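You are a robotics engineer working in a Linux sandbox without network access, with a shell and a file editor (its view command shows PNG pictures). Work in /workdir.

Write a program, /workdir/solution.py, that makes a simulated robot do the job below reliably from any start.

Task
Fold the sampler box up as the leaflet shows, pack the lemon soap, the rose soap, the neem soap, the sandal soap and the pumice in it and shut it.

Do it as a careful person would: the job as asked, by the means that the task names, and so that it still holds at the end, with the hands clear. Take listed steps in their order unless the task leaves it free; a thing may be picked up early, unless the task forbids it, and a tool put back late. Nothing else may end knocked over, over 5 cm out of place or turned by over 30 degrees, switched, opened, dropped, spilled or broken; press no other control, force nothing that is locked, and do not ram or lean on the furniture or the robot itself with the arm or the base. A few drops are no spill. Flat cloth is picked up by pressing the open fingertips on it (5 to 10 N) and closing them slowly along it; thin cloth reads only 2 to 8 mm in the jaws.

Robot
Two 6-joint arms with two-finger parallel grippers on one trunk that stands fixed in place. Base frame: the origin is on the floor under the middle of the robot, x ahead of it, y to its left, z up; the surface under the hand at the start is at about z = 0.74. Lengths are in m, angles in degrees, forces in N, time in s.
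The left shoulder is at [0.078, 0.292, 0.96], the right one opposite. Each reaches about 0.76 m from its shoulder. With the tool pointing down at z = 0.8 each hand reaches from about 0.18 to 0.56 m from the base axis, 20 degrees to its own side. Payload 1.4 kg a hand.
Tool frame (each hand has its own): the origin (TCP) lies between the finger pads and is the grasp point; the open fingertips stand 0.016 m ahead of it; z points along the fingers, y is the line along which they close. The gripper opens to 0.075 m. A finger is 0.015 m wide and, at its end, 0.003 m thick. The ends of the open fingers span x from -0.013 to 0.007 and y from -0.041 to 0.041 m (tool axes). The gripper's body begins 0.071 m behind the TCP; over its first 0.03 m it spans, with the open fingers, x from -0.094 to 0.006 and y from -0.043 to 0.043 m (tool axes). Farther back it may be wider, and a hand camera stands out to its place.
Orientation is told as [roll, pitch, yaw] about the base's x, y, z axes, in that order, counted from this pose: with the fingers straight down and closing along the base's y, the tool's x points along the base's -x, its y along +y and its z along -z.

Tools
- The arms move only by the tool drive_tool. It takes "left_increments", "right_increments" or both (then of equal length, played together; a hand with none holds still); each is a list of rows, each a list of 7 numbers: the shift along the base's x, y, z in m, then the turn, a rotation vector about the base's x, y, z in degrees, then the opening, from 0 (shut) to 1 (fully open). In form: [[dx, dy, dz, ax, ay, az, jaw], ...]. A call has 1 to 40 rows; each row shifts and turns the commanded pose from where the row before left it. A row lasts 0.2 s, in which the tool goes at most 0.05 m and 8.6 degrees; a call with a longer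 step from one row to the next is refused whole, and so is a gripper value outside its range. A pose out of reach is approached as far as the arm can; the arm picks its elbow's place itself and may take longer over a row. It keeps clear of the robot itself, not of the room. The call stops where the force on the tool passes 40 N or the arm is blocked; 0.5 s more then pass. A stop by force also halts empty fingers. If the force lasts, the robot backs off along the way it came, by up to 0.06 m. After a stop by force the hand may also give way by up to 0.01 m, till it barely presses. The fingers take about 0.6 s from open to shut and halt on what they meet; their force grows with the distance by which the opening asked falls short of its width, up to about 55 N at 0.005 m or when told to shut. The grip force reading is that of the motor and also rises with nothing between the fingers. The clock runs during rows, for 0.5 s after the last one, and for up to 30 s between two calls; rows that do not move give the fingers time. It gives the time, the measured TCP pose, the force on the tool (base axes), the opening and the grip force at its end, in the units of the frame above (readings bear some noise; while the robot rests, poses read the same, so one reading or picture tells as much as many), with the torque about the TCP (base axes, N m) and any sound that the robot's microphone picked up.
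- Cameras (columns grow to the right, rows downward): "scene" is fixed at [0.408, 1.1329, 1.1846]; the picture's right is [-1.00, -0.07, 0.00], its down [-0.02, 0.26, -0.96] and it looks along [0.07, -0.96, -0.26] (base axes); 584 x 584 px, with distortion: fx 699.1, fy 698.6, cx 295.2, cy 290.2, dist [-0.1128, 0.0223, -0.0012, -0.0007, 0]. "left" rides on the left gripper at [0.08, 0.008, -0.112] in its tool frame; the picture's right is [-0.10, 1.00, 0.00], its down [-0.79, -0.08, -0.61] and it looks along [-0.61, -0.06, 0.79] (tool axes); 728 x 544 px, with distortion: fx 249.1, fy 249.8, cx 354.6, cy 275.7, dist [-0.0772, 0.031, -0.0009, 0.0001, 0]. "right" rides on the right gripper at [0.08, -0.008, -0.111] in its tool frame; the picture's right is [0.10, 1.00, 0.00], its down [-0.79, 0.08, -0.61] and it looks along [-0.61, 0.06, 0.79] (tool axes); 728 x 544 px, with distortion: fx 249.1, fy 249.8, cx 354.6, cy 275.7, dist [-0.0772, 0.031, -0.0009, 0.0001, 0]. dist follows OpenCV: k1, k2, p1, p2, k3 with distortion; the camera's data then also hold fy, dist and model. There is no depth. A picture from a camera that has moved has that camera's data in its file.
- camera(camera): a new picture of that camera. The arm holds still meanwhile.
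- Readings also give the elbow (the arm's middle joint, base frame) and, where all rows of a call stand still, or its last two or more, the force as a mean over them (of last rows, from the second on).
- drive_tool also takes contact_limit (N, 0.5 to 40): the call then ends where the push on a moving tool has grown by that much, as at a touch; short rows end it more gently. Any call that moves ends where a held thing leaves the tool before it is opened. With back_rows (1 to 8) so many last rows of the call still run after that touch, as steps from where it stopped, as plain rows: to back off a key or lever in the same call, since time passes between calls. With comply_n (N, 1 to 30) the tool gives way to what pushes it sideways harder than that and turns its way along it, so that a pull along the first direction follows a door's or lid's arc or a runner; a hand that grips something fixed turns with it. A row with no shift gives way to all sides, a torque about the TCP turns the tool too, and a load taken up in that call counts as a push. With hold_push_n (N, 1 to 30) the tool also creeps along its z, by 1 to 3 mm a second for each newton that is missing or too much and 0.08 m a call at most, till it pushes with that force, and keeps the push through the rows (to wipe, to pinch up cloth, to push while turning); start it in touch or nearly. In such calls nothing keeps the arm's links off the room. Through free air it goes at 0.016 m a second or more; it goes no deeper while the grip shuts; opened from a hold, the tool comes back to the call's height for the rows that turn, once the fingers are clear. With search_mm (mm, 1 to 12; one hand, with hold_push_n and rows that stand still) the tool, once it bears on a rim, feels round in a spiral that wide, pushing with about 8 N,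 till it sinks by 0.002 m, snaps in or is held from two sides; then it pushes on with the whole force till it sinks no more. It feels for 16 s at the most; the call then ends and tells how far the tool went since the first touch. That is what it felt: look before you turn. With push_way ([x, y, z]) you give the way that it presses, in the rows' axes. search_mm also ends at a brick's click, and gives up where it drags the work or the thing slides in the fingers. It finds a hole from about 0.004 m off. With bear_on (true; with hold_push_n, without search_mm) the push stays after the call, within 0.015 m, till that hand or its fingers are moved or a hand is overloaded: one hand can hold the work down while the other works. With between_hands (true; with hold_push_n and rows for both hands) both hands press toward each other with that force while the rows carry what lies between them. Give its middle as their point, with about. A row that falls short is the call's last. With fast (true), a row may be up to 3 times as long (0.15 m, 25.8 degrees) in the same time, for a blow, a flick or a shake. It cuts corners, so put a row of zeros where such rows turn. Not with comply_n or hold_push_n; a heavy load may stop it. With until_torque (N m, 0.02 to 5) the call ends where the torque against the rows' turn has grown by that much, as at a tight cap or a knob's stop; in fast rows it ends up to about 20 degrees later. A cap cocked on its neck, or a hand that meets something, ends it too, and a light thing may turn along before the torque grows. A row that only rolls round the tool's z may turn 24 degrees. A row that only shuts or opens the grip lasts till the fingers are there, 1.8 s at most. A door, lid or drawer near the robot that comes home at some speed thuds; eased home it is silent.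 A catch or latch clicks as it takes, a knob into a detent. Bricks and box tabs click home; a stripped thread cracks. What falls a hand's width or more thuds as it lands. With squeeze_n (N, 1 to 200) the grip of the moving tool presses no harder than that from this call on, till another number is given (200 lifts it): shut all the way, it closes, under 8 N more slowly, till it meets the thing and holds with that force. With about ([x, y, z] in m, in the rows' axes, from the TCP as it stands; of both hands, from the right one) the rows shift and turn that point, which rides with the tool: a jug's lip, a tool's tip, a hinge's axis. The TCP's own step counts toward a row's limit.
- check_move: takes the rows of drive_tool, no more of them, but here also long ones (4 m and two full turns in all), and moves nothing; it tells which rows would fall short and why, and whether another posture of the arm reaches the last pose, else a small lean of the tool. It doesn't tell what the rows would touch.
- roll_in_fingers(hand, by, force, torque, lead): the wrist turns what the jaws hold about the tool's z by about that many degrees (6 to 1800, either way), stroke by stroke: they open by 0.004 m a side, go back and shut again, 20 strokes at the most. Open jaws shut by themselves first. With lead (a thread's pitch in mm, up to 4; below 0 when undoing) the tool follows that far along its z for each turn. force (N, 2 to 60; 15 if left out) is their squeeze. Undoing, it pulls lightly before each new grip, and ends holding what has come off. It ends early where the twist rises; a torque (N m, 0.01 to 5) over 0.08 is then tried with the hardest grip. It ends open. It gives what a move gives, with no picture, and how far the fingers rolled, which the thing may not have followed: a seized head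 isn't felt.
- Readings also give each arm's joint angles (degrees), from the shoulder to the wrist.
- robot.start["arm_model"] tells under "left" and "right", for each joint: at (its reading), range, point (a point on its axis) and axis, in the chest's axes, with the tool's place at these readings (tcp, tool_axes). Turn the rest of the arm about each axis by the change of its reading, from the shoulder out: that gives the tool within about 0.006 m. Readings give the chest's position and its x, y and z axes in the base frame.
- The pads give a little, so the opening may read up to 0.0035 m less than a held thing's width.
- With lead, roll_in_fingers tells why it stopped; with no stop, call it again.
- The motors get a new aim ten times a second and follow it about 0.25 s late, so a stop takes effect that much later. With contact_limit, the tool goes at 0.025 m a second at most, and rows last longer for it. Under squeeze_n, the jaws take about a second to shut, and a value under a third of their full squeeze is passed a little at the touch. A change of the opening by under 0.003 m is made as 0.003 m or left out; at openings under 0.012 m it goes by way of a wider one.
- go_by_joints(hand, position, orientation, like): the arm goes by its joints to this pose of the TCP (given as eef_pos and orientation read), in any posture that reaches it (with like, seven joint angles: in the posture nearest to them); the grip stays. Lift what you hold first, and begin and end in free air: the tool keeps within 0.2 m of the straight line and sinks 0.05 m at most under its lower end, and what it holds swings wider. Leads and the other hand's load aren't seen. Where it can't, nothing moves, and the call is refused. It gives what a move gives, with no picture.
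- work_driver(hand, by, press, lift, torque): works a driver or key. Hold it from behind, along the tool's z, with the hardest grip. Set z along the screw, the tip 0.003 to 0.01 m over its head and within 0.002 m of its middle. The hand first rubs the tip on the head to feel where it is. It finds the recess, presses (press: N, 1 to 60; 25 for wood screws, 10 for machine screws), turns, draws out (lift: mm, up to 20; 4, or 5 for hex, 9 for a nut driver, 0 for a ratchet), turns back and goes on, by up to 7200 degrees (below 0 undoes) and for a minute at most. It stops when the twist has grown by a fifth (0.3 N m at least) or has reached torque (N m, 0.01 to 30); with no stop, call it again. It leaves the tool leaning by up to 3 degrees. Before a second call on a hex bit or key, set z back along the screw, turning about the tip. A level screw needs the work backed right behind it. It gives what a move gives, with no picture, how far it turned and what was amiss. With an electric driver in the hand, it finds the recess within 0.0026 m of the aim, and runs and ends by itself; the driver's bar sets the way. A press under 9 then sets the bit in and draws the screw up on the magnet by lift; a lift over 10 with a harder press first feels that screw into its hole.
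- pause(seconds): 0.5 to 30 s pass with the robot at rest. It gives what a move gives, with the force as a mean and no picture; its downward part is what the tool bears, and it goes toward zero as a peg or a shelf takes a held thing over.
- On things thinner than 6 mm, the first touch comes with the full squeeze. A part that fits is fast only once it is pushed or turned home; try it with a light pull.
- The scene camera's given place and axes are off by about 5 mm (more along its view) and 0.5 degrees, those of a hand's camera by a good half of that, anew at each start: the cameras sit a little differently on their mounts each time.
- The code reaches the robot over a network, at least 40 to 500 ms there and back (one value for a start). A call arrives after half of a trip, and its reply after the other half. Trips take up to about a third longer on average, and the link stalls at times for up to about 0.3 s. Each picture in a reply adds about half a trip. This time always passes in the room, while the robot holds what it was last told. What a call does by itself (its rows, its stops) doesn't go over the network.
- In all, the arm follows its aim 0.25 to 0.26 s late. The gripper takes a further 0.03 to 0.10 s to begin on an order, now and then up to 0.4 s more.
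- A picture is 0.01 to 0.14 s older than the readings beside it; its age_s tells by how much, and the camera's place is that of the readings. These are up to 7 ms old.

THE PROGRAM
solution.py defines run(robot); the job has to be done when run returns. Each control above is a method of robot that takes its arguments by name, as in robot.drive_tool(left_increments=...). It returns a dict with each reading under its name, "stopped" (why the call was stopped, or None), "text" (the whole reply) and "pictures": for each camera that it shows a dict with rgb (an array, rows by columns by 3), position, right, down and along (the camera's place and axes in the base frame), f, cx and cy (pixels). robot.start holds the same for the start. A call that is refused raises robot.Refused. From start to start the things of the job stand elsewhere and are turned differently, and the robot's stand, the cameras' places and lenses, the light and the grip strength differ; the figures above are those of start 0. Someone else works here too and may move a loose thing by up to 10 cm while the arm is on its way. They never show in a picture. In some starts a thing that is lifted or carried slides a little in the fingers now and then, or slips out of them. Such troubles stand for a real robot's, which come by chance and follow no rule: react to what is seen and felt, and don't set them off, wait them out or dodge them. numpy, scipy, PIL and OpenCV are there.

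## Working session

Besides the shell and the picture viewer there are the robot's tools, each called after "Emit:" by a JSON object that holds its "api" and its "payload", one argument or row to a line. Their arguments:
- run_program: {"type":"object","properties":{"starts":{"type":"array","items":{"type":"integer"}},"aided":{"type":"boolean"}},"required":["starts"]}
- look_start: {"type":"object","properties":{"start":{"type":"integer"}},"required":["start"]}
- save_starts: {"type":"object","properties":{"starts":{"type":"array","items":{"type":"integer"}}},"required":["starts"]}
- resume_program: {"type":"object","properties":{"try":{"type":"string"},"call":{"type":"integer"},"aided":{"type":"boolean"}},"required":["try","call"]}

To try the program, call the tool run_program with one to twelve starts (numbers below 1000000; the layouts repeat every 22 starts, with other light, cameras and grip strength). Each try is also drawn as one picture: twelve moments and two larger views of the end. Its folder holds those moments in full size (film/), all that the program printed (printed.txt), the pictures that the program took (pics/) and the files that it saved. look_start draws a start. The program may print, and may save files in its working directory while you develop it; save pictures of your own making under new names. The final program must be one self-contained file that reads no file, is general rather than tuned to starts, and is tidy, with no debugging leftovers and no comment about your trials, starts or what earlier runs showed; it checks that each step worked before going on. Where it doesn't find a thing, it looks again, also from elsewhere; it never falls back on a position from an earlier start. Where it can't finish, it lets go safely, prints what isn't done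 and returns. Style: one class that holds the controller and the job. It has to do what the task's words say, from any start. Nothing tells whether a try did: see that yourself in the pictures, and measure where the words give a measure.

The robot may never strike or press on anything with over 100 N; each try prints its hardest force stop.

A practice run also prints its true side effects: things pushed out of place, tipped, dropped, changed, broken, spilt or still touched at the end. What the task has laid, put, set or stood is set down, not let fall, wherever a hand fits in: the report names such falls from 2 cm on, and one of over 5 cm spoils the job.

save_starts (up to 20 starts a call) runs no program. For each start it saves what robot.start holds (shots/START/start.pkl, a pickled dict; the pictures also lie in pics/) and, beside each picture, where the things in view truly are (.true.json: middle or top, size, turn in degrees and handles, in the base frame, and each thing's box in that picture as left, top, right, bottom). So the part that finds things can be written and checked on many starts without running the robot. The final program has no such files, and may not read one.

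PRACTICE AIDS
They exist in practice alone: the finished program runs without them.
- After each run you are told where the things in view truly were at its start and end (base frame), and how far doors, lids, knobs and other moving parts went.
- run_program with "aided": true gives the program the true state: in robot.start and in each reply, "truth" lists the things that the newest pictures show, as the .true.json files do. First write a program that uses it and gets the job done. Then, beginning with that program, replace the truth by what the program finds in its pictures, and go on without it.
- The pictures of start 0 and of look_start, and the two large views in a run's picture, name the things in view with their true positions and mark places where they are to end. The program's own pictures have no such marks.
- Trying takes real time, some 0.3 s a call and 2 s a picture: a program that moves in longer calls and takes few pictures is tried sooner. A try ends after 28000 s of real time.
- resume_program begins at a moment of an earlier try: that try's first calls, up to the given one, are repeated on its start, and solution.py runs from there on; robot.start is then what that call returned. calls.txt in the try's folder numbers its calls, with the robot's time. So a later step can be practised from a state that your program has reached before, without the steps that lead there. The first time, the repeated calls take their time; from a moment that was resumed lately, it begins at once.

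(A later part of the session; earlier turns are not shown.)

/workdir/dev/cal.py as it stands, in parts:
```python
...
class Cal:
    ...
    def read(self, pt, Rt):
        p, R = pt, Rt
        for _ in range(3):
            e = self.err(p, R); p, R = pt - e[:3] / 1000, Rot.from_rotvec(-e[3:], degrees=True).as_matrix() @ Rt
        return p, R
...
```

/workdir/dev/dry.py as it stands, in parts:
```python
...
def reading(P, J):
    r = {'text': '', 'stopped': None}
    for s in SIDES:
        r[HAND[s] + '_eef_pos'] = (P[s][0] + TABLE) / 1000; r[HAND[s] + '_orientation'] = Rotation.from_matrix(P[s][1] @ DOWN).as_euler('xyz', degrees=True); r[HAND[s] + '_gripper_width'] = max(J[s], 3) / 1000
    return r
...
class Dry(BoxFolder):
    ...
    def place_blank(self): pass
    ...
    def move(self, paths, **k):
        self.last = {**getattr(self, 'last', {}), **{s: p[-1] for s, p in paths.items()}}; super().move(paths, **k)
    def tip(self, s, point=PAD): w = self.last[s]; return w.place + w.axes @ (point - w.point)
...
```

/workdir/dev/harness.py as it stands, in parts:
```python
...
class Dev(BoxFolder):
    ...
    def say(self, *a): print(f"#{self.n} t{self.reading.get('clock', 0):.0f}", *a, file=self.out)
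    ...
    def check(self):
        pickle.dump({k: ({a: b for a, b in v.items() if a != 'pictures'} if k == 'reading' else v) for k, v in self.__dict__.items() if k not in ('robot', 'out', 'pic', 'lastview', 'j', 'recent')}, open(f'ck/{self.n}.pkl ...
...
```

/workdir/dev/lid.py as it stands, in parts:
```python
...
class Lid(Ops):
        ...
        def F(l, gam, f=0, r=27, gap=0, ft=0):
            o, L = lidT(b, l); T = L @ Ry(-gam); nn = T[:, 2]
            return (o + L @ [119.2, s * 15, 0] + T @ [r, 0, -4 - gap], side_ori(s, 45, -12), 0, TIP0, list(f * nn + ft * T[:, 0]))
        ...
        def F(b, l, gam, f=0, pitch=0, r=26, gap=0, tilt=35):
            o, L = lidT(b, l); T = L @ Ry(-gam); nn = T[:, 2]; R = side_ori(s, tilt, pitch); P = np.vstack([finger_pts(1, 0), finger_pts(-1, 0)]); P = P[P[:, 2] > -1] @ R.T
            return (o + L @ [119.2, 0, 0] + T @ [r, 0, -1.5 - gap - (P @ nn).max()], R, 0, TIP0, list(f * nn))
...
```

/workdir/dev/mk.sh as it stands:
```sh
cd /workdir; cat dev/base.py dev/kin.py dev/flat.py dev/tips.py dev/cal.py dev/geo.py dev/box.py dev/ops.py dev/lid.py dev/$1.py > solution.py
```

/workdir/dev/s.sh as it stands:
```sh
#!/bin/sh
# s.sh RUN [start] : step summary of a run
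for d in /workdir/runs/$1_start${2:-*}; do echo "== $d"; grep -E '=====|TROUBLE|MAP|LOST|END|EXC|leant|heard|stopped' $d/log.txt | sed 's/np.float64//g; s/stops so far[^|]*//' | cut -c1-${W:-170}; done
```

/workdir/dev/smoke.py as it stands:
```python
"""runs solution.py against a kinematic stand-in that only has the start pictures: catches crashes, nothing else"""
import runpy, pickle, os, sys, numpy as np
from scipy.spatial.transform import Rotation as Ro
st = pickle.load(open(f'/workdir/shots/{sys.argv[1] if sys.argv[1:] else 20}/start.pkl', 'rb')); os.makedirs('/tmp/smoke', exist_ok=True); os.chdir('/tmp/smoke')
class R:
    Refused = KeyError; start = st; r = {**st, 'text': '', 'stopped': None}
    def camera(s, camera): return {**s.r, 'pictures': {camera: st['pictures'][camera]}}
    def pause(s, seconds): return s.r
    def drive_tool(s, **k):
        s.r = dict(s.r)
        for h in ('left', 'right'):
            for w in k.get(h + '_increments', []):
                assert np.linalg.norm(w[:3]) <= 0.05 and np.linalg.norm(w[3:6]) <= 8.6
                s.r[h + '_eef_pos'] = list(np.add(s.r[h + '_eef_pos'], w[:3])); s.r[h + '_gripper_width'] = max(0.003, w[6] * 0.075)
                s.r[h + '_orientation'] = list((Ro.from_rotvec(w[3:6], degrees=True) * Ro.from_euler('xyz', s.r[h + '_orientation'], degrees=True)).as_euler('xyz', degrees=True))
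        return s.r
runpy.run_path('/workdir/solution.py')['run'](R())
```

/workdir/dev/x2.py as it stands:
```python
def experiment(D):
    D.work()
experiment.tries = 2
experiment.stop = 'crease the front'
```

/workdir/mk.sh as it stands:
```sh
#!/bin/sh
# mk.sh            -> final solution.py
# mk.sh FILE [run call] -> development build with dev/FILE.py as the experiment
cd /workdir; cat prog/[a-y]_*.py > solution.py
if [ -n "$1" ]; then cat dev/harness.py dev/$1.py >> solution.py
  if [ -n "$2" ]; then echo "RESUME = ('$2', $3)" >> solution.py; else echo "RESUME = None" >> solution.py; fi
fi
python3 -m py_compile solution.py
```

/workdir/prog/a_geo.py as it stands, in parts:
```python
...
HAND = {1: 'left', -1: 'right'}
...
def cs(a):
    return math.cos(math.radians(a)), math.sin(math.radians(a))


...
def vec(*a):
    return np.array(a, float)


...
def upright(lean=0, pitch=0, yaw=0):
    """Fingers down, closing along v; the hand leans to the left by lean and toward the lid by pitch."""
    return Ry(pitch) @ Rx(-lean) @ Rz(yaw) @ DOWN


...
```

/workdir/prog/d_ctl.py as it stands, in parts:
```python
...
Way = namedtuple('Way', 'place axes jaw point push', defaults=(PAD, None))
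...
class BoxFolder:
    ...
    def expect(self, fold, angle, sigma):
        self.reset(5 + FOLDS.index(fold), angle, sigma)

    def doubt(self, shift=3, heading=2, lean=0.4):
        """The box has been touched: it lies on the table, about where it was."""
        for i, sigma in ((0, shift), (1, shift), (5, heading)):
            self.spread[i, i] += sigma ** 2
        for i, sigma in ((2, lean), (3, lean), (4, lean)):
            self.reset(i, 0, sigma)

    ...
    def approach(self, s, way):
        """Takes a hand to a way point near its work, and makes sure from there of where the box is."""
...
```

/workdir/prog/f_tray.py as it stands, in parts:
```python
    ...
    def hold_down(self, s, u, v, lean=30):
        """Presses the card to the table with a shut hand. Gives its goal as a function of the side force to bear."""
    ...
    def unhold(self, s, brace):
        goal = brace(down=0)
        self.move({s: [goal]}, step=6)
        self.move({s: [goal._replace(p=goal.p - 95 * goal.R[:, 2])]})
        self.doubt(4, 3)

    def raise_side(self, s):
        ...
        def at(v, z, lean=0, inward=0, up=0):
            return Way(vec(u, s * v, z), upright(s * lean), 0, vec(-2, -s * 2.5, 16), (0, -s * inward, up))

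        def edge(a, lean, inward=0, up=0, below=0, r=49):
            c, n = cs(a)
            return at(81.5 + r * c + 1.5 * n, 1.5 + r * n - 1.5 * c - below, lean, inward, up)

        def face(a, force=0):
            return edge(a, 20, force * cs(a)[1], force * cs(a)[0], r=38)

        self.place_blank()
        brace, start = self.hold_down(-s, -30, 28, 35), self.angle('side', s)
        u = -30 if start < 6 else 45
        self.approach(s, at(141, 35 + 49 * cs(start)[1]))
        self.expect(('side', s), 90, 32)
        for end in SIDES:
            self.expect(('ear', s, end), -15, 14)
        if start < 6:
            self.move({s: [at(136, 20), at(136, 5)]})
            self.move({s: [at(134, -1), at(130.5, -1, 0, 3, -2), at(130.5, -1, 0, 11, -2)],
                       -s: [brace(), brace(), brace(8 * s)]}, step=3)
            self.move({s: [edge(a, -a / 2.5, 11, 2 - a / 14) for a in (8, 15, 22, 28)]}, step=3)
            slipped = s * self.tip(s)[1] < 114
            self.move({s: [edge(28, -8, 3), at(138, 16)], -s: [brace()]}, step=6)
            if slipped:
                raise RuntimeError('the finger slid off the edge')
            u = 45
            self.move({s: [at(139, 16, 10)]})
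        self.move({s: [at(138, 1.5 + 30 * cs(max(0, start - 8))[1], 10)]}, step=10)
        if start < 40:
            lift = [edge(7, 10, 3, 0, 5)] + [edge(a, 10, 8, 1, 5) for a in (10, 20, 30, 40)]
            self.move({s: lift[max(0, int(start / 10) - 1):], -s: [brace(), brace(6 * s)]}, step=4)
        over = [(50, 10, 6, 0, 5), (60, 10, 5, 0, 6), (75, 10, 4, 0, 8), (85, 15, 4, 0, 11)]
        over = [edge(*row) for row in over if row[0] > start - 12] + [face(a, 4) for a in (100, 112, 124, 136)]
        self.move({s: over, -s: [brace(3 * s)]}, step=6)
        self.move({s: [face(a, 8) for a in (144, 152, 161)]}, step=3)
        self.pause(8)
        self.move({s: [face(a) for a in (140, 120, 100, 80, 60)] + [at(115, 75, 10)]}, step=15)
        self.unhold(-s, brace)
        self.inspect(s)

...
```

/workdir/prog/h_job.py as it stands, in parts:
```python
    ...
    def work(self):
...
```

Emit:
{"api": "run_program", "payload": {
  "starts": [7,10,12],
  "aided": true
}}

```text
start 7: the program ran to its end; ended at 248 s after 137 calls; force stops 0; side effects: sampler is still touched; picture: runs/080_start7/film.png
truly, at the start (base frame, m): sampler box middle [0.395, -0.022, 0.741], turned -103.0 degrees; lemon soap middle [0.366, 0.201, 0.749], turned -100.0 degrees; sampler box inside top [0.397, -0.022, 0.743], turned -103.0 degrees; rose soap middle [0.594, -0.285, 0.749], turned -19.0 degrees; neem soap middle [0.275, 0.199, 0.749], turned -76.0 degrees; sandal soap middle [0.308, -0.264, 0.749], turned -116.0 degrees; pumice middle [0.59, 0.183, 0.749], turned -101.0 degrees; sampler box right front ear middle [0.283, -0.104, 0.741], turned to -0.0 degrees (shut 90.0, open 0.0); sampler box right side middle [0.371, -0.125, 0.741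], turned to -0.0 degrees (shut 90.0, open 0.0); sampler box left front ear middle [0.332, 0.102, 0.741], turned to -0.0 degrees (shut 90.0, open 0.0); sampler box front wall middle [0.308, -0.001, 0.741], turned to -0.0 degrees (shut 90.0, open 0.0); sampler box left side middle [0.42, 0.082, 0.741], turned to -0.0 degrees (shut 90.0, open 0.0); sampler box wall top middle [0.281, 0.005, 0.741], turned to -0.0 degrees (shut 90.0, open 0.0); sampler box inner wall middle [0.254, 0.012, 0.741], turned to 0.0 degrees (shut 90.0, open 0.0); sampler box right back ear middle [0.457, -0.145, 0.741], turned to 0.0 degrees (shut 90.0, open 0.0); sampler box back wall middle [0.482, -0.042, 0.741], turned to -0.0 degrees (shut 90.0, open 0.0)
truly, at the end (base frame, m): sampler box middle [0.358, -0.069, 0.741], turned -92.0 degrees; lemon soap middle [0.366, 0.201, 0.749], turned -100.0 degrees; sampler box inside top [0.36, -0.069, 0.743], turned -92.0 degrees; rose soap middle [0.594, -0.285, 0.749], turned -19.0 degrees; neem soap middle [0.275, 0.199, 0.749], turned -76.0 degrees; sandal soap middle [0.308, -0.264, 0.749], turned -116.0 degrees; pumice middle [0.59, 0.183, 0.749], turned -101.0 degrees; sampler box left side middle [0.362, 0.037, 0.742], turned to 1.2 degrees (shut 90.0, open 0.0); sampler box right side middle [0.355, -0.175, 0.742], turned to 0.0 degrees (shut 90.0, open 0.0); sampler box front wall middle [0.269, -0.066, 0.742], turned to 0.0 degrees (shut 90.0, open 0.0); sampler box back wall middle [0.448, -0.072, 0.741], turned to 0.0 degrees (shut 90.0, open 0.0); sampler box left front ear middle [0.272, 0.04, 0.742], turned to 0.0 degrees (shut 90.0, open 0.0); sampler box left back ear middle [0.451, 0.034, 0.742], turned to 0.1 degrees (shut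 90.0, open 0.0); sampler box right front ear middle [0.265, -0.172, 0.742], turned to 0.0 degrees (shut 90.0, open 0.0); sampler box right back ear middle [0.444, -0.178, 0.742], turned to 0.0 degrees (shut 90.0, open 0.0); sampler box wall top middle [0.241, -0.065, 0.742], turned to -0.0 degrees (shut 90.0, open 0.0)
truly, parts that move: sampler box right front ear turns from 90 (shut) to 0 (open) degrees: -0 at the start, -0 to -0 on the way, 0 at the end; sampler box right side turns from 90 (shut) to 0 (open) degrees: -0 at the start, -0 to -0 on the way, 0 at the end; sampler box left front ear turns from 90 (shut) to 0 (open) degrees: -0 at the start, -0 to -0 on the way, 0 at the end; sampler box front wall turns from 90 (shut) to 0 (open) degrees: -0 at the start, -0 to -0 on the way, 0 at the end; sampler box left side turns from 90 (shut) to 0 (open) degrees: -0 at the start, -0 to 11.4 on the way, 1.2 at the end; sampler box wall top turns from 90 (shut) to 0 (open) degrees: -0 at the start, -0 to -0 on the way, -0 at the end; sampler box inner wall turns from 90 (shut) to 0 (open) degrees: 0 at the start, 0 to 0 on the way, -0 at the end; sampler box right back ear turns from 90 (shut) to 0 (open) degrees: 0 at the start, 0 to 0 on the way, 0 at the end

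start 10: the program ran to its end; ended at 225 s after 137 calls; force stops 0; side effects: sampler is still touched; picture: runs/080_start10/film.png
truly, at the start (base frame, m): sampler box middle [0.379, 0.016, 0.741], turned -103.0 degrees; lemon soap middle [0.287, 0.25, 0.749], turned 61.0 degrees; sampler box inside top [0.381, 0.015, 0.743], turned -103.0 degrees; rose soap middle [0.273, -0.173, 0.749], turned -158.0 degrees; neem soap middle [0.361, 0.209, 0.749], turned -17.0 degrees; sandal soap middle [0.453, -0.177, 0.749], turned 165.0 degrees; pumice middle [0.465, 0.211, 0.749], turned -132.0 degrees; sampler box right side middle [0.356, -0.088, 0.741], turned to -0.0 degrees (shut 90.0, open 0.0); sampler box right front ear middle [0.268, -0.068, 0.741], turned to -0.0 degrees (shut 90.0, open 0.0); sampler box left front ear middle [0.314, 0.139, 0.741], turned to -0.0 degrees (shut 90.0, open 0.0); sampler box left side middle [0.402, 0.119, 0.741], turned to -0.0 degrees (shut 90.0, open 0.0); sampler box right back ear middle [0.442, -0.107, 0.741], turned to 0.0 degrees (shut 90.0, open 0.0); sampler box front wall middle [0.292, 0.035, 0.741], turned to -0.0 degrees (shut 90.0, open 0.0); sampler box wall top middle [0.265, 0.041, 0.741], turned to -0.0 degrees (shut 90.0, open 0.0); sampler box inner wall middle [0.238, 0.047, 0.741], turned to -0.0 degrees (shut 90.0, open 0.0); sampler box back wall middle [0.466, -0.004, 0.741], turned to -0.0 degrees (shut 90.0, open 0.0)
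truly, at the end (base frame, m): sampler box middle [0.368, 0.019, 0.741], turned -94.0 degrees; lemon soap middle [0.287, 0.25, 0.749], turned 61.0 degrees; sampler box inside top [0.37, 0.019, 0.743], turned -94.0 degrees; rose soap middle [0.273, -0.173, 0.749], turned -158.0 degrees; neem soap middle [0.361, 0.209, 0.749], turned -17.0 degrees; sandal soap middle [0.453, -0.177, 0.749], turned 165.0 degrees; pumice middle [0.465, 0.211, 0.749], turned -132.0 degrees; sampler box left side middle [0.375, 0.125, 0.742], turned to 1.1 degrees (shut 90.0, open 0.0); sampler box right side middle [0.361, -0.087, 0.742], turned to 0.0 degrees (shut 90.0, open 0.0); sampler box front wall middle [0.279, 0.025, 0.742], turned to 0.0 degrees (shut 90.0, open 0.0); sampler box back wall middle [0.457, 0.014, 0.741], turned to 0.0 degrees (shut 90.0, open 0.0); sampler box left front ear middle [0.284, 0.131, 0.742], turned to 0.0 degrees (shut 90.0, open 0.0); sampler box left back ear middle [0.463, 0.12, 0.742], turned to 0.1 degrees (shut 90.0, open 0.0); sampler box right back ear middle [0.45, -0.092, 0.742], turned to 0.0 degrees (shut 90.0, open 0.0); sampler box right front ear middle [0.271, -0.081, 0.742], turned to 0.0 degrees (shut 90.0, open 0.0); sampler box wall top middle [0.251, 0.027, 0.742], turned to -0.0 degrees (shut 90.0, open 0.0)
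truly, parts that move: sampler box right side turns from 90 (shut) to 0 (open) degrees: -0 at the start, -0 to -0 on the way, 0 at the end; sampler box right front ear turns from 90 (shut) to 0 (open) degrees: -0 at the start, -0 to -0 on the way, 0 at the end; sampler box left front ear turns from 90 (shut) to 0 (open) degrees: -0 at the start, -0 to -0 on the way, 0 at the end; sampler box left side turns from 90 (shut) to 0 (open) degrees: -0 at the start, -0 to 12.3 on the way, 1.1 at the end; sampler box right back ear turns from 90 (shut) to 0 (open) degrees: 0 at the start, 0 to 0 on the way, 0 at the end; sampler box front wall turns from 90 (shut) to 0 (open) degrees: -0 at the start, -0 to -0 on the way, 0 at the end; sampler box wall top turns from 90 (shut) to 0 (open) degrees: -0 at the start, -0 to -0 on the way, -0 at the end; sampler box inner wall turns from 90 (shut) to 0 (open) degrees: -0 at the start, -0 to -0 on the way, -0 at the end

start 12: the program ran to its end; ended at 258 s after 137 calls; force stops 0; side effects: sampler is still touched; picture: runs/080_start12/film.png
truly, at the start (base frame, m): sampler box middle [0.403, -0.018, 0.741], turned -102.0 degrees; lemon soap middle [0.341, 0.193, 0.749], turned 100.0 degrees; sampler box inside top [0.405, -0.018, 0.743], turned -102.0 degrees; rose soap middle [0.663, -0.262, 0.749], turned 171.0 degrees; neem soap middle [0.545, 0.215, 0.749], turned 34.0 degrees; sandal soap middle [0.393, -0.246, 0.749], turned 97.0 degrees; pumice middle [0.464, 0.2, 0.749], turned -48.0 degrees; red tray middle [0.402, -0.48, 0.754], turned -90.0 degrees; bristle head middle [0.565, -0.425, 0.758], turned -90.0 degrees; drip dish middle [0.575, -0.53, 0.756], turned -90.0 degrees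; sampler box right front ear middle [0.293, -0.103, 0.741], turned to -0.0 degrees (shut 90.0, open 0.0); sampler box left front ear middle [0.336, 0.105, 0.741], turned to -0.0 degrees (shut 90.0, open 0.0); sampler box right side middle [0.382, -0.121, 0.741], turned to -0.0 degrees (shut 90.0, open 0.0)
truly, at the end (base frame, m): sampler box middle [0.378, -0.048, 0.741], turned -93.0 degrees; lemon soap middle [0.341, 0.193, 0.749], turned 100.0 degrees; sampler box inside top [0.379, -0.048, 0.743], turned -93.0 degrees; rose soap middle [0.663, -0.262, 0.749], turned 171.0 degrees; neem soap middle [0.545, 0.215, 0.749], turned 34.0 degrees; sandal soap middle [0.393, -0.246, 0.749], turned 97.0 degrees; pumice middle [0.464, 0.2, 0.749], turned -48.0 degrees; sampler box left side middle [0.383, 0.059, 0.742], turned to 0.3 degrees (shut 90.0, open 0.0); sampler box right side middle [0.373, -0.154, 0.741], turned to 0.0 degrees (shut 90.0, open 0.0); sampler box front wall middle [0.289, -0.043, 0.742], turned to 0.0 degrees (shut 90.0, open 0.0); sampler box back wall middle [0.467, -0.052, 0.741], turned to 0.0 degrees (shut 90.0, open 0.0); sampler box left back ear middle [0.471, 0.054, 0.742], turned to 0.2 degrees (shut 90.0, open 0.0); sampler box left front ear middle [0.292, 0.063, 0.742], turned to 0.0 degrees (shut 90.0, open 0.0); sampler box right front ear middle [0.282, -0.149, 0.742], turned to 0.0 degrees (shut 90.0, open 0.0); sampler box right back ear middle [0.461, -0.158, 0.742], turned to 0.0 degrees (shut 90.0, open 0.0); sampler box wall top middle [0.261, -0.042, 0.742], turned to -0.0 degrees (shut 90.0, open 0.0)
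truly, parts that move: sampler box right front ear turns from 90 (shut) to 0 (open) degrees: -0 at the start, -0 to -0 on the way, 0 at the end; sampler box left front ear turns from 90 (shut) to 0 (open) degrees: -0 at the start, -0 to -0 on the way, 0 at the end; sampler box right side turns from 90 (shut) to 0 (open) degrees: -0 at the start, -0 to -0 on the way, 0 at the end; sampler box left side turns from 90 (shut) to 0 (open) degrees: -0 at the start, -0 to 12.9 on the way, 0.3 at the end; sampler box inner wall turns from 90 (shut) to 0 (open) degrees: -0 at the start, -0 to -0 on the way, -0 at the end; sampler box wall top turns from 90 (shut) to 0 (open) degrees: -0 at the start, -0 to -0 on the way, -0 at the end; sampler box front wall turns from 90 (shut) to 0 (open) degrees: -0 at the start, -0 to -0 on the way, 0 at the end; sampler box left back ear turns from 90 (shut) to 0 (open) degrees: 0 at the start, 0 to 0.2 on the way, 0.2 at the end
```

```bash
cd /workdir && for s in 7 10 12; do echo == $s; grep -hE 'RESULT|ERR|EXC' runs/080_start$s/log.txt | cut -c1-150; done
```

```text
== 7
#47 t82 RESULT 20 back 0 11 2 3 [126.2   0.9] F[8. 1.] | [125.6   4.5] sl 3.5 | [125.2   9.4] sl 9.5
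#55 t99 RESULT 20 back 0 11 2 0.7 [126.2   1. ] F[9. 3.] | [125.9   4.2] sl 4.8 | [125.2   9.8] sl 11.1
#63 t113 RESULT 20 back 0 11 7 3 [126.4   0.2] F[9. 8.] | [125.9   4.9] sl 5.8 | [125.   10.1] sl 11.4
#71 t128 RESULT 20 back -10 11 2 3 [125.4   1. ] F[8. 4.] | [125.    3.8] sl 3.7 | [124.4   8.9] sl 9.5
#79 t142 RESULT 20 back 10 11 2 3 [126.7   1. ] F[11.  5.] | [126.7   4.3] sl 3.5 | [126.    8.7] sl 8.6
#87 t156 RESULT 20 back 18 11 4 3 [127.    1.6] F[12.  9.] | [126.7   4.1] sl 2.8 | [126.1   9.3] sl 8.5
#95 t170 RESULT 20 back 0 6 2 3 [127.6   0.8] F[5. 5.] | [127.5   3. ] sl 2.7 | [126.6   8. ] sl 8.8
#103 t185 RESULT 20 back 0 16 2 3 [124.8   1.5] F[14.  3.] | [124.6   3.7] sl 3.2 | [123.6   9.4] sl 9.8
#111 t200 RESULT 20 pad 4 11 2 3 [125.8   0.7] F[11.  2.] | [125.6   3.3] sl 2.8 | [125.    8.8] sl 9.3
#119 t214 RESULT 20 pad 14 11 4 3 [126.7   0.4] F[10.  4.] | [126.3   2.3] sl 2.2 | [125.8   7.9] sl 8.8
#127 t229 RESULT 20 in -12 11 2 3 [126.8   1.2] F[9. 4.] | [126.6   3.9] sl 3.3 | [125.9   9.3] sl 9.7
#135 t243 RESULT 12 back 0 8 2 3 [126.6   0.5] F[7. 2.] | [126.2   3.7] sl 4.2 | [125.3   9.3] sl 10.5
== 10
#47 t74 RESULT 20 back 0 11 2 3 [126.9   0.7] F[8. 4.] | [126.5   3.5] sl 2.3 | [125.8   9.3] sl 9.0
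#55 t89 RESULT 20 back 0 11 2 0.7 [126.    1.1] F[10.  5.] | [125.8   5.3] sl 5.1 | [125.  10.] sl 10.8
#63 t102 RESULT 20 back 0 11 7 3 [127.1   0.8] F[10.  5.] | [126.7   5.5] sl 5.9 | [126.   11.1] sl 12.3
#71 t116 RESULT 20 back -10 11 2 3 [126.2   1.3] F[10.  1.] | [126.    5.3] sl 5.0 | [125.1  10.7] sl 11.5
#79 t129 RESULT 20 back 10 11 2 3 [127.    1.6] F[9. 2.] | [126.7   5.6] sl 4.6 | [126.2  10. ] sl 9.5
#87 t142 RESULT 20 back 18 11 4 3 [126.9   2.4] F[8. 5.] | [126.6   5.4] sl 3.6 | [111.4  17.8] sl -0.0
#95 t154 RESULT 20 back 0 6 2 3 [127.9   1.1] F[3. 4.] | [127.6   4.3] sl 2.7 | [117.7  10.6] sl 0.3
#103 t167 RESULT 20 back 0 16 2 3 [125.    1.4] F[12.  3.] | [124.5   4.5] sl 3.1 | [123.5  11.4] sl 10.8
#111 t181 RESULT 20 pad 4 11 2 3 [127.1   1.3] F[8. 3.] | [127.    4.3] sl 4.3 | [126.5   9.3] sl 10.4
#119 t194 RESULT 20 pad 14 11 4 3 [126.8   0.8] F[8. 6.] | [126.5   3.7] sl 3.6 | [125.9   9.8] sl 10.8
#127 t208 RESULT 20 in -12 11 2 3 [127.5   1. ] F[9. 3.] | [127.1   3.6] sl 3.3 | [126.6   9.2] sl 9.7
#135 t221 RESULT 12 back 0 8 2 3 [127.4   0.6] F[5. 7.] | [127.1   2.8] sl 2.3 | [126.3   8.5] sl 9.1
== 12
#47 t85 RESULT 20 back 0 11 2 3 [126.4   1.1] F[9. 2.] | [126.2   4.1] sl 2.9 | [106.3  12. ] sl -0.0
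#55 t102 RESULT 20 back 0 11 2 0.7 [125.8   1.5] F[9. 2.] | [125.8   4.8] sl 3.1 | [124.9  10.8] sl 10.0
#63 t117 RESULT 20 back 0 11 7 3 [126.    0.8] F[10.  5.] | [125.6   4.3] sl 4.1 | [124.4  10.9] sl 11.3
#71 t133 RESULT 20 back -10 11 2 3 [125.3   1.5] F[8. 1.] | [124.8   5.2] sl 4.7 | [123.8  11.1] sl 11.5
#79 t148 RESULT 20 back 10 11 2 3 [126.9   1.8] F[7. 2.] | [126.4   5.5] sl 4.1 | [125.7  10.7] sl 10.4
#87 t163 RESULT 20 back 18 11 4 3 [127.2   1.9] F[9. 4.] | [126.6   5.6] sl 3.8 | [106.7  18.9] sl -0.0
#95 t177 RESULT 20 back 0 6 2 3 [127.    1.4] F[4. 0.] | [126.7   5.2] sl 3.9 | [114.7  12.6] sl 0.5
#103 t192 RESULT 20 back 0 16 2 3 [124.4   3.7] F[14.  1.] | [124.2   7.5] sl 6.4 | [123.  13.] sl 12.9
#111 t208 RESULT 20 pad 4 11 2 3 [125.4   1.9] F[ 9. -0.] | [125.1   6. ] sl 5.2 | [125.   11.1] sl 11.2
#119 t223 RESULT 20 pad 14 11 4 3 [126.6   1.4] F[7. 1.] | [126.    6.7] sl 6.0 | [125.4  12.2] sl 12.0
#127 t239 RESULT 20 in -12 11 2 3 [126.8   1.8] F[8. 2.] | [126.6   6.4] sl 5.3 | [126.2  11. ] sl 10.8
#135 t254 RESULT 12 back 0 8 2 3 [127.    1.6] F[6. 0.] | [126.6   6.8] sl 5.7 | [109.   13.5] sl 0.3
```

```bash
cd /workdir && python3 - <<'E'
src=open('prog/f_tray.py').read()
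a=src.index("        if start < 6:\n"); b=src.index("        over = [(50")
src=src[:a]+'''        if start < 6:
            self.move({s: [at(136, 20, -6), at(136, 5, -6)]})
            self.move({s: [at(134, -1, -6), at(130.5, -1, -6, 2, -7), at(130.5, -1, -6, 12, -7)],
                       -s: [brace(), brace(), brace(8 * s)]}, step=3)
            self.move({s: [edge(a, -6 - a / 6, 12, up) for a, up in ((4, 0), (12, 1), (20, 1), (28, 0))]}, step=1)
            check(114)
            self.move({s: [edge(26, -10, 4), at(138, 16)], -s: [brace()]}, step=6)
            u = 45
            self.move({s: [at(139, 16, 10)]})
        self.move({s: [at(138, 1.5 + 30 * cs(max(0, start - 8))[1], 10)]}, step=10)
        if start < 40:
            lift = [edge(7, 10, 3, 0, 5)] + [edge(a, 10, 8, 1, 5) for a in (10, 20, 30, 40)]
            self.move({s: lift[max(0, int(start / 10) - 1):], -s: [brace(), brace(6 * s)]}, step=2.5)
            check(107)
'''+src[b:]
src=src.replace('''        self.place_blank()
        brace, start = self.hold_down(-s, -30''','''        def check(least):
            if s * self.tip(s)[1] < least:
                self.expect(('side', s), 5, 8)
                raise RuntimeError('the finger slid off the edge')

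        self.place_blank()
        brace, start = self.hold_down(-s, -30''')
open('prog/f_tray.py','w').write(src)
E
sed -i "s/experiment.stop = .*/experiment.stop = 'fold the lid'/" dev/x2.py; sh mk.sh x2 && python3 dev/smoke.py >/dev/null 2>&1; grep -c EXC /tmp/smoke/log.txt; python3 dev/dry.py 360,-70,0,tray
```

```text
0
['360', '-70', '0', 'tray'] robot 242 s, cpu 3 s
  raise_side         arms 35@28:J5/J5
  fold_ear           arms 40@33:J5/cam
```

Emit:
{"api": "run_program", "payload": {
  "starts": [7,10,21,12],
  "aided": true
}}

```text
start 7: the program ran to its end; ended at 149 s after 73 calls; force stops 0; side effects: none; picture: runs/081_start7/film.png
truly, at the start (base frame, m): sampler box middle [0.395, -0.022, 0.741], turned -103.0 degrees; lemon soap middle [0.366, 0.201, 0.749], turned -100.0 degrees; sampler box inside top [0.397, -0.022, 0.743], turned -103.0 degrees; rose soap middle [0.594, -0.285, 0.749], turned -19.0 degrees; neem soap middle [0.275, 0.199, 0.749], turned -76.0 degrees; sandal soap middle [0.308, -0.264, 0.749], turned -116.0 degrees; pumice middle [0.59, 0.183, 0.749], turned -101.0 degrees; sampler box right front ear middle [0.283, -0.104, 0.741], turned to -0.0 degrees (shut 90.0, open 0.0); sampler box right side middle [0.371, -0.125, 0.741], turned to -0.0 degrees (shut 90.0, open 0.0); sampler box left front ear middle [0.332, 0.102, 0.741], turned to -0.0 degrees (shut 90.0, open 0.0); sampler box front wall middle [0.308, -0.001, 0.741], turned to -0.0 degrees (shut 90.0, open 0.0); sampler box left side middle [0.42, 0.082, 0.741], turned to -0.0 degrees (shut 90.0, open 0.0); sampler box wall top middle [0.281, 0.005, 0.741], turned to -0.0 degrees (shut 90.0, open 0.0); sampler box inner wall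 middle [0.254, 0.012, 0.741], turned to 0.0 degrees (shut 90.0, open 0.0); sampler box right back ear middle [0.457, -0.145, 0.741], turned to 0.0 degrees (shut 90.0, open 0.0); sampler box back wall middle [0.482, -0.042, 0.741], turned to -0.0 degrees (shut 90.0, open 0.0)
truly, at the end (base frame, m): sampler box middle [0.359, -0.068, 0.742], turned -93.0 degrees; lemon soap middle [0.366, 0.201, 0.749], turned -100.0 degrees; sampler box inside top [0.361, -0.068, 0.743], turned -93.0 degrees; rose soap middle [0.594, -0.285, 0.749], turned -19.0 degrees; neem soap middle [0.275, 0.199, 0.749], turned -76.0 degrees; sandal soap middle [0.308, -0.264, 0.749], turned -116.0 degrees; pumice middle [0.59, 0.183, 0.749], turned -101.0 degrees; sampler box left front ear middle [0.274, 0.042, 0.742], turned to 0.0 degrees (shut 90.0, open 0.0); red tray middle [0.352, -0.53, 0.754], turned -90.0 degrees; sampler box right front ear middle [0.264, -0.17, 0.742], turned to 0.0 degrees (shut 90.0, open 0.0); sampler box right side middle [0.354, -0.174, 0.742], turned to 0.0 degrees (shut 90.0, open 0.0); sampler box left side middle [0.364, 0.038, 0.742], turned to 0.9 degrees (shut 90.0, open 0.0); sampler box right back ear middle [0.443, -0.178, 0.742], turned to 0.1 degrees (shut 90.0, open 0.0); bristle head middle [0.515, -0.475, 0.758], turned -90.0 degrees; sampler box left back ear middle [0.453, 0.033, 0.742], turned to 0.2 degrees (shut 90.0, open 0.0); sampler box front wall middle [0.27, -0.064, 0.742], turned to 0.0 degrees (shut 90.0, open 0.0)
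truly, parts that move: sampler box right front ear turns from 90 (shut) to 0 (open) degrees: -0 at the start, -0 to -0 on the way, 0 at the end; sampler box right side turns from 90 (shut) to 0 (open) degrees: -0 at the start, -0 to -0 on the way, 0 at the end; sampler box left front ear turns from 90 (shut) to 0 (open) degrees: -0 at the start, -0 to -0 on the way, 0 at the end; sampler box front wall turns from 90 (shut) to 0 (open) degrees: -0 at the start, -0 to -0 on the way, 0 at the end; sampler box left side turns from 90 (shut) to 0 (open) degrees: -0 at the start, -0 to 0.9 on the way, 0.9 at the end; sampler box wall top turns from 90 (shut) to 0 (open) degrees: -0 at the start, -0 to -0 on the way, -0 at the end; sampler box inner wall turns from 90 (shut) to 0 (open) degrees: 0 at the start, 0 to 0 on the way, -0 at the end; sampler box right back ear turns from 90 (shut) to 0 (open) degrees: 0 at the start, 0 to 0.1 on the way, 0.1 at the end
Trouble while trying to fold the left side up: the finger slid off the edge
Trouble while trying to fold the left side up: the finger slid off the edge
Not done: I could not fold the left side up, nor what comes after that.

start 10: the program ran to its end; ended at 156 s after 84 calls; force stops 0; side effects: none; picture: runs/081_start10/film.png
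truly, at the start (base frame, m): sampler box middle [0.379, 0.016, 0.741], turned -103.0 degrees; lemon soap middle [0.287, 0.25, 0.749], turned 61.0 degrees; sampler box inside top [0.381, 0.015, 0.743], turned -103.0 degrees; rose soap middle [0.273, -0.173, 0.749], turned -158.0 degrees; neem soap middle [0.361, 0.209, 0.749], turned -17.0 degrees; sandal soap middle [0.453, -0.177, 0.749], turned 165.0 degrees; pumice middle [0.465, 0.211, 0.749], turned -132.0 degrees; sampler box right side middle [0.356, -0.088, 0.741], turned to -0.0 degrees (shut 90.0, open 0.0); sampler box right front ear middle [0.268, -0.068, 0.741], turned to -0.0 degrees (shut 90.0, open 0.0); sampler box left front ear middle [0.314, 0.139, 0.741], turned to -0.0 degrees (shut 90.0, open 0.0); sampler box left side middle [0.402, 0.119, 0.741], turned to -0.0 degrees (shut 90.0, open 0.0); sampler box right back ear middle [0.442, -0.107, 0.741], turned to 0.0 degrees (shut 90.0, open 0.0); sampler box front wall middle [0.292, 0.035, 0.741], turned to -0.0 degrees (shut 90.0, open 0.0); sampler box wall top middle [0.265, 0.041, 0.741], turned to -0.0 degrees (shut 90.0, open 0.0); sampler box inner wall middle [0.238, 0.047, 0.741], turned to -0.0 degrees (shut 90.0, open 0.0); sampler box back wall middle [0.466, -0.004, 0.741], turned to -0.0 degrees (shut 90.0, open 0.0)
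truly, at the end (base frame, m): sampler box middle [0.366, 0.018, 0.742], turned -94.0 degrees; lemon soap middle [0.287, 0.25, 0.749], turned 61.0 degrees; sampler box inside top [0.368, 0.017, 0.743], turned -94.0 degrees; rose soap middle [0.273, -0.173, 0.749], turned -158.0 degrees; neem soap middle [0.361, 0.209, 0.749], turned -17.0 degrees; sandal soap middle [0.453, -0.177, 0.749], turned 165.0 degrees; pumice middle [0.465, 0.211, 0.749], turned -132.0 degrees; red tray middle [0.352, -0.43, 0.754], turned -90.0 degrees; sampler box left front ear middle [0.284, 0.13, 0.743], turned to 0.0 degrees (shut 90.0, open 0.0); sampler box right front ear middle [0.268, -0.081, 0.742], turned to 0.0 degrees (shut 90.0, open 0.0); sampler box right side middle [0.358, -0.088, 0.742], turned to 0.0 degrees (shut 90.0, open 0.0); sampler box left side middle [0.375, 0.123, 0.743], turned to 3.4 degrees (shut 90.0, open 0.0); sampler box right back ear middle [0.447, -0.095, 0.742], turned to 0.0 degrees (shut 90.0, open 0.0); bristle head middle [0.515, -0.375, 0.758], turned -90.0 degrees; sampler box left back ear middle [0.463, 0.116, 0.743], turned to 0.1 degrees (shut 90.0, open 0.0); sampler box wall top middle [0.25, 0.027, 0.742], turned to -0.0 degrees (shut 90.0, open 0.0)
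truly, parts that move: sampler box right side turns from 90 (shut) to 0 (open) degrees: -0 at the start, -0 to -0 on the way, 0 at the end; sampler box right front ear turns from 90 (shut) to 0 (open) degrees: -0 at the start, -0 to -0 on the way, 0 at the end; sampler box left front ear turns from 90 (shut) to 0 (open) degrees: -0 at the start, -0 to -0 on the way, 0 at the end; sampler box left side turns from 90 (shut) to 0 (open) degrees: -0 at the start, -0 to 3.4 on the way, 3.4 at the end; sampler box right back ear turns from 90 (shut) to 0 (open) degrees: 0 at the start, 0 to 0 on the way, 0 at the end; sampler box front wall turns from 90 (shut) to 0 (open) degrees: -0 at the start, -0 to -0 on the way, 0 at the end; sampler box wall top turns from 90 (shut) to 0 (open) degrees: -0 at the start, -0 to -0 on the way, -0 at the end; sampler box inner wall turns from 90 (shut) to 0 (open) degrees: -0 at the start, -0 to -0 on the way, -0 at the end
Trouble while trying to fold the left side up: the finger slid off the edge
Trouble while trying to fold the left side up: the finger slid off the edge
Not done: I could not fold the left side up, nor what comes after that.

start 21: the program ran to its end; ended at 238 s after 123 calls; force stops 0; side effects: none; picture: runs/081_start21/film.png
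truly, at the start (base frame, m): sampler box middle [0.466, -0.124, 0.741], turned -121.0 degrees; lemon soap middle [0.419, 0.082, 0.749], turned 40.0 degrees; sampler box inside top [0.467, -0.125, 0.743], turned -121.0 degrees; rose soap middle [0.522, -0.41, 0.749], turned 44.0 degrees; neem soap middle [0.542, 0.071, 0.749], turned 70.0 degrees; sandal soap middle [0.424, -0.34, 0.749], turned -32.0 degrees; pumice middle [0.62, 0.054, 0.749], turned 37.0 degrees; sampler box right side middle [0.411, -0.215, 0.741], turned to -0.0 degrees (shut 90.0, open 0.0); sampler box right front ear middle [0.334, -0.168, 0.741], turned to -0.0 degrees (shut 90.0, open 0.0); sampler box inner wall middle [0.342, -0.049, 0.741], turned to -0.0 degrees (shut 90.0, open 0.0); sampler box right back ear middle [0.487, -0.261, 0.741], turned to 0.0 degrees (shut 90.0, open 0.0); sampler box left front ear middle [0.443, 0.014, 0.741], turned to -0.0 degrees (shut 90.0, open 0.0); sampler box wall top middle [0.366, -0.063, 0.741], turned to -0.0 degrees (shut 90.0, open 0.0); sampler box front wall middle [0.389, -0.078, 0.741], turned to -0.0 degrees (shut 90.0, open 0.0); sampler box back wall middle [0.542, -0.17, 0.741], turned to -0.0 degrees (shut 90.0, open 0.0); sampler box right lid wing middle [0.567, -0.297, 0.741], turned to 0.0 degrees (shut 90.0, open 0.0)
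truly, at the end (base frame, m): sampler box middle [0.391, -0.037, 0.742], turned -92.0 degrees; lemon soap middle [0.422, 0.157, 0.749], turned 0.0 degrees; sampler box inside top [0.393, -0.037, 0.743], turned -92.0 degrees; rose soap middle [0.522, -0.41, 0.749], turned 44.0 degrees; neem soap middle [0.499, 0.16, 0.749], turned 89.0 degrees; sandal soap middle [0.424, -0.34, 0.749], turned -32.0 degrees; pumice middle [0.35, 0.152, 0.749], turned 60.0 degrees; sampler box left front ear middle [0.305, 0.073, 0.743], turned to 0.0 degrees (shut 90.0, open 0.0); sampler box right front ear middle [0.296, -0.139, 0.742], turned to 0.0 degrees (shut 90.0, open 0.0); sampler box left side middle [0.395, 0.069, 0.743], turned to 2.5 degrees (shut 90.0, open 0.0); sampler box right side middle [0.387, -0.143, 0.742], turned to 0.0 degrees (shut 90.0, open 0.0); sampler box right back ear middle [0.475, -0.146, 0.742], turned to 0.3 degrees (shut 90.0, open 0.0); sampler box left back ear middle [0.484, 0.066, 0.743], turned to 0.1 degrees (shut 90.0, open 0.0); sampler box wall top middle [0.274, -0.032, 0.742], turned to -0.0 degrees (shut 90.0, open 0.0); sampler box inner wall middle [0.246, -0.031, 0.742], turned to -0.0 degrees (shut 90.0, open 0.0); sampler box front wall middle [0.302, -0.033, 0.742], turned to 0.0 degrees (shut 90.0, open 0.0)
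truly, parts that move: sampler box right side turns from 90 (shut) to 0 (open) degrees: -0 at the start, -0 to -0 on the way, 0 at the end; sampler box right front ear turns from 90 (shut) to 0 (open) degrees: -0 at the start, -0 to -0 on the way, 0 at the end; sampler box inner wall turns from 90 (shut) to 0 (open) degrees: -0 at the start, -0 to -0 on the way, -0 at the end; sampler box right back ear turns from 90 (shut) to 0 (open) degrees: 0 at the start, 0 to 0.3 on the way, 0.3 at the end; sampler box left front ear turns from 90 (shut) to 0 (open) degrees: -0 at the start, -0 to -0 on the way, 0 at the end; sampler box wall top turns from 90 (shut) to 0 (open) degrees: -0 at the start, -0 to -0 on the way, -0 at the end; sampler box front wall turns from 90 (shut) to 0 (open) degrees: -0 at the start, -0 to -0 on the way, 0 at the end; sampler box back wall turns from 90 (shut) to 0 (open) degrees: -0 at the start, -0 to -0 on the way, -0 at the end
Trouble while trying to make room: the neem soap has been moved
Trouble while trying to fold the left side up: the finger slid off the edge
Trouble while trying to fold the left side up: the finger slid off the edge
Not done: I could not fold the left side up, nor what comes after that.

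start 12: the program ran to its end; ended at 157 s after 73 calls; force stops 1, the hardest at 40 N; side effects: none; picture: runs/081_start12/film.png
truly, at the start (base frame, m): sampler box middle [0.403, -0.018, 0.741], turned -102.0 degrees; lemon soap middle [0.341, 0.193, 0.749], turned 100.0 degrees; sampler box inside top [0.405, -0.018, 0.743], turned -102.0 degrees; rose soap middle [0.663, -0.262, 0.749], turned 171.0 degrees; neem soap middle [0.545, 0.215, 0.749], turned 34.0 degrees; sandal soap middle [0.393, -0.246, 0.749], turned 97.0 degrees; pumice middle [0.464, 0.2, 0.749], turned -48.0 degrees; red tray middle [0.402, -0.48, 0.754], turned -90.0 degrees; bristle head middle [0.565, -0.425, 0.758], turned -90.0 degrees; drip dish middle [0.575, -0.53, 0.756], turned -90.0 degrees; sampler box right front ear middle [0.293, -0.103, 0.741], turned to -0.0 degrees (shut 90.0, open 0.0); sampler box left front ear middle [0.336, 0.105, 0.741], turned to -0.0 degrees (shut 90.0, open 0.0); sampler box right side middle [0.382, -0.121, 0.741], turned to -0.0 degrees (shut 90.0, open 0.0)
truly, at the end (base frame, m): sampler box middle [0.378, -0.046, 0.742], turned -93.0 degrees; lemon soap middle [0.341, 0.193, 0.749], turned 100.0 degrees; sampler box inside top [0.38, -0.046, 0.743], turned -93.0 degrees; rose soap middle [0.663, -0.262, 0.749], turned 171.0 degrees; neem soap middle [0.545, 0.215, 0.749], turned 34.0 degrees; sandal soap middle [0.393, -0.246, 0.749], turned 97.0 degrees; pumice middle [0.464, 0.2, 0.749], turned -48.0 degrees; sampler box left front ear middle [0.294, 0.065, 0.742], turned to 0.1 degrees (shut 90.0, open 0.0); red tray middle [0.402, -0.48, 0.754], turned -90.0 degrees; sampler box right front ear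 middle [0.282, -0.147, 0.742], turned to 0.0 degrees (shut 90.0, open 0.0); sampler box right side middle [0.372, -0.152, 0.742], turned to 0.0 degrees (shut 90.0, open 0.0); sampler box left side middle [0.384, 0.06, 0.742], turned to 0.3 degrees (shut 90.0, open 0.0); sampler box right back ear middle [0.461, -0.157, 0.742], turned to 0.0 degrees (shut 90.0, open 0.0); sampler box left back ear middle [0.473, 0.055, 0.742], turned to 0.2 degrees (shut 90.0, open 0.0); sampler box wall top middle [0.261, -0.04, 0.742], turned to -0.0 degrees (shut 90.0, open 0.0); sampler box front wall middle [0.289, -0.041, 0.742], turned to 0.0 degrees (shut 90.0, open 0.0)
truly, parts that move: sampler box right front ear turns from 90 (shut) to 0 (open) degrees: -0 at the start, -0 to -0 on the way, 0 at the end; sampler box left front ear turns from 90 (shut) to 0 (open) degrees: -0 at the start, -0 to 0.1 on the way, 0.1 at the end; sampler box right side turns from 90 (shut) to 0 (open) degrees: -0 at the start, -0 to -0 on the way, 0 at the end; sampler box left side turns from 90 (shut) to 0 (open) degrees: -0 at the start, -0 to 0.3 on the way, 0.3 at the end; sampler box inner wall turns from 90 (shut) to 0 (open) degrees: -0 at the start, -0 to -0 on the way, -0 at the end; sampler box wall top turns from 90 (shut) to 0 (open) degrees: -0 at the start, -0 to -0 on the way, -0 at the end; sampler box front wall turns from 90 (shut) to 0 (open) degrees: -0 at the start, -0 to -0 on the way, 0 at the end; sampler box left back ear turns from 90 (shut) to 0 (open) degrees: 0 at the start, 0 to 0.2 on the way, 0.2 at the end
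Trouble while trying to fold the left side up: the finger slid off the edge
Trouble while trying to fold the left side up: the finger slid off the edge
Not done: I could not fold the left side up, nor what comes after that.
```

```bash
cd /workdir && W=200 dev/s.sh 081
```

```text
== /workdir/runs/081_start10
#0 t0 ===== find the box [379,16,-13 e+21,-16,+13.0]
#27 t34 MAP near 208 left 354 y 25.0 [358, 398, 378] [] 5
#27 t34 ===== fold the left side up [379,16,-13 e-4,+3,+0.6]
#46 t82 TROUBLE RuntimeError('the finger slid off the edge')
#60 t107 ===== fold the left side up [367,17,-5 e-4,+2,+0.6] F0(-5) fl0
#69 t129 TROUBLE RuntimeError('the finger slid off the edge')
#84 t156 END [366,18,-4 e-4,+1,-0.4] F0(-5) sl3 fl0
== /workdir/runs/081_start12
#0 t0 ===== find the box [403,-18,-12 e-3,+18,+12.0]
#27 t40 MAP near 261 left 305 y -45.0 [(367.90202168315716), 398, 378] [] 5
#27 t40 ===== fold the left side up [403,-18,-12 e-2,+3,+0.3]
#46 t92 TROUBLE RuntimeError('the finger slid off the edge')
#54 t108 ===== fold the left side up [378,-47,-3 e-0,+3,-0.3] fl0
#64 t136 TROUBLE RuntimeError('the finger slid off the edge')
#66 t139 unpinch:3<let_go:10 r@-31,-20,7 w11.9 F0,-1,5 [378,-46,-3] !| stopped in row 2 (right hand): the force on the tool passed its limit at 40 N (the readings are from after the stop); the command
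#73 t156 END [378,-46,-3 e-1,+2,-0.2]
== /workdir/runs/081_start21
#0 t0 ===== find the box [466,-124,-31 e-66,+124,+31.0]
#27 t37 MAP near 316 left 197 y -35.0 [385, (418.059436467773), (392.059436467773)] ['lemon soap', 'neem soap', 'pumice'] 5
#27 t37 ===== make room [466,-124,-31 e+3,-2,+0.0]
#39 t61 ===== make room [466,-124,-31 e+3,-2,+0.0]
#41 t64 TROUBLE RuntimeError('the neem soap has been moved')
#44 t70 ===== make room [466,-124,-31 e+5,-3,-0.1]
#56 t91 ===== make room [466,-124,-31 e+4,-0,+0.0]
#67 t110 ===== fold the left side up [466,-124,-31 e+4,-1,+0.1]
#96 t178 TROUBLE RuntimeError('the finger slid off the edge')
#104 t193 ===== fold the left side up [390,-37,-2 e+4,-1,+0.0] fl0(4)
#114 t219 TROUBLE RuntimeError('the finger slid off the edge')
#123 t238 END [391,-37,-2 e+3,-2,+0.0] P0~ sl2 fl0
== /workdir/runs/081_start7
#0 t0 ===== find the box [395,-22,-13 e+5,+22,+13.0]
#27 t36 MAP near 216 left 259 y -65.0 [358, 398, 378] [] 5
#27 t36 ===== fold the left side up [395,-22,-13 e+4,+7,+0.3]
#46 t89 TROUBLE RuntimeError('the finger slid off the edge')
#54 t104 ===== fold the left side up [358,-70,-3 e+6,+7,+0.9]
#64 t130 TROUBLE RuntimeError('the finger slid off the edge')
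#73 t149 END [359,-68,-3 e+5,+6,+0.9]
```

```bash
cd /workdir && cat > dev/x4.py <<'E'
def experiment(D):
    experiment.stop = 'fold the left'
    try: D.work()
    except Stop: pass
    D.place_blank()
    def pry(s, brace, down, kind, lean, N, press, step, turn):
        jaw, pt = {'pad': (75, vec(-2, s * 37.5, 16)), 'back': (0, vec(-2, -s * 2.5, 16))}[kind]
        at = lambda v, z, n=0, up=0, a=0: Way(vec(-30, s * v, z), upright(s * (lean + turn * a)), jaw, pt, (0, -s * n, up))
        D.approach(s, at(139, 30))
        D.move({s: [at(136, 20), at(136, 5)]})
        D.move({s: [at(134, -1), at(130.5, -1, 2, -press), at(130.5, -1, N, -press)], -s: [brace(0, down), brace(0, down), brace(0.7 * N * s, down)]}, step=3)
        k = 'sl' if s > 0 else 'sr'; F = lambda: np.round(D.axes.T @ D.reading[HAND[s] + "_wrist_force"])[1:]
        out = f'z{D.tip(s, pt)[2]:.1f} F{F()}'
        for a in (4, 8, 12, 16, 20, 24, 28, 33):
            D.move({s: [at(81.5 + 49 * cs(a)[0] + 1.5 * cs(a)[1], 49 * cs(a)[1], N, 0, a)]}, step=step)
            t = D.T.get(k); out += f' | {t} {D.tip(s, pt)[2] - 49 * cs(t)[1]:.1f} {F()[0]:.0f}'
            if t < 2 and a > 6: break
        D.say('RESULT', kind, lean, N, out)
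        D.move({s: [at(125, 28, 0, 0, a), at(140, 20), at(140, 40)], -s: [brace(0, down)]}, step=6); D.doubt(2, 1); D.expect(('side', s), 8, 10); D.say('REST', D.T.get(k))
    try:
        brace = D.hold_down(-1, -30, 28, 35); pry(1, brace, 22, 'pad', 4, 13, 7, 1.5, 0); D.unhold(-1, brace)
        brace = D.hold_down(1, -30, 28, 35); pry(-1, brace, 24, 'back', 0, 16, 7, 1.5, 0); D.unhold(1, brace)
    except RuntimeError as e: D.say('ERR', e)
E
sh mk.sh x4
```

```text
(no output)
```

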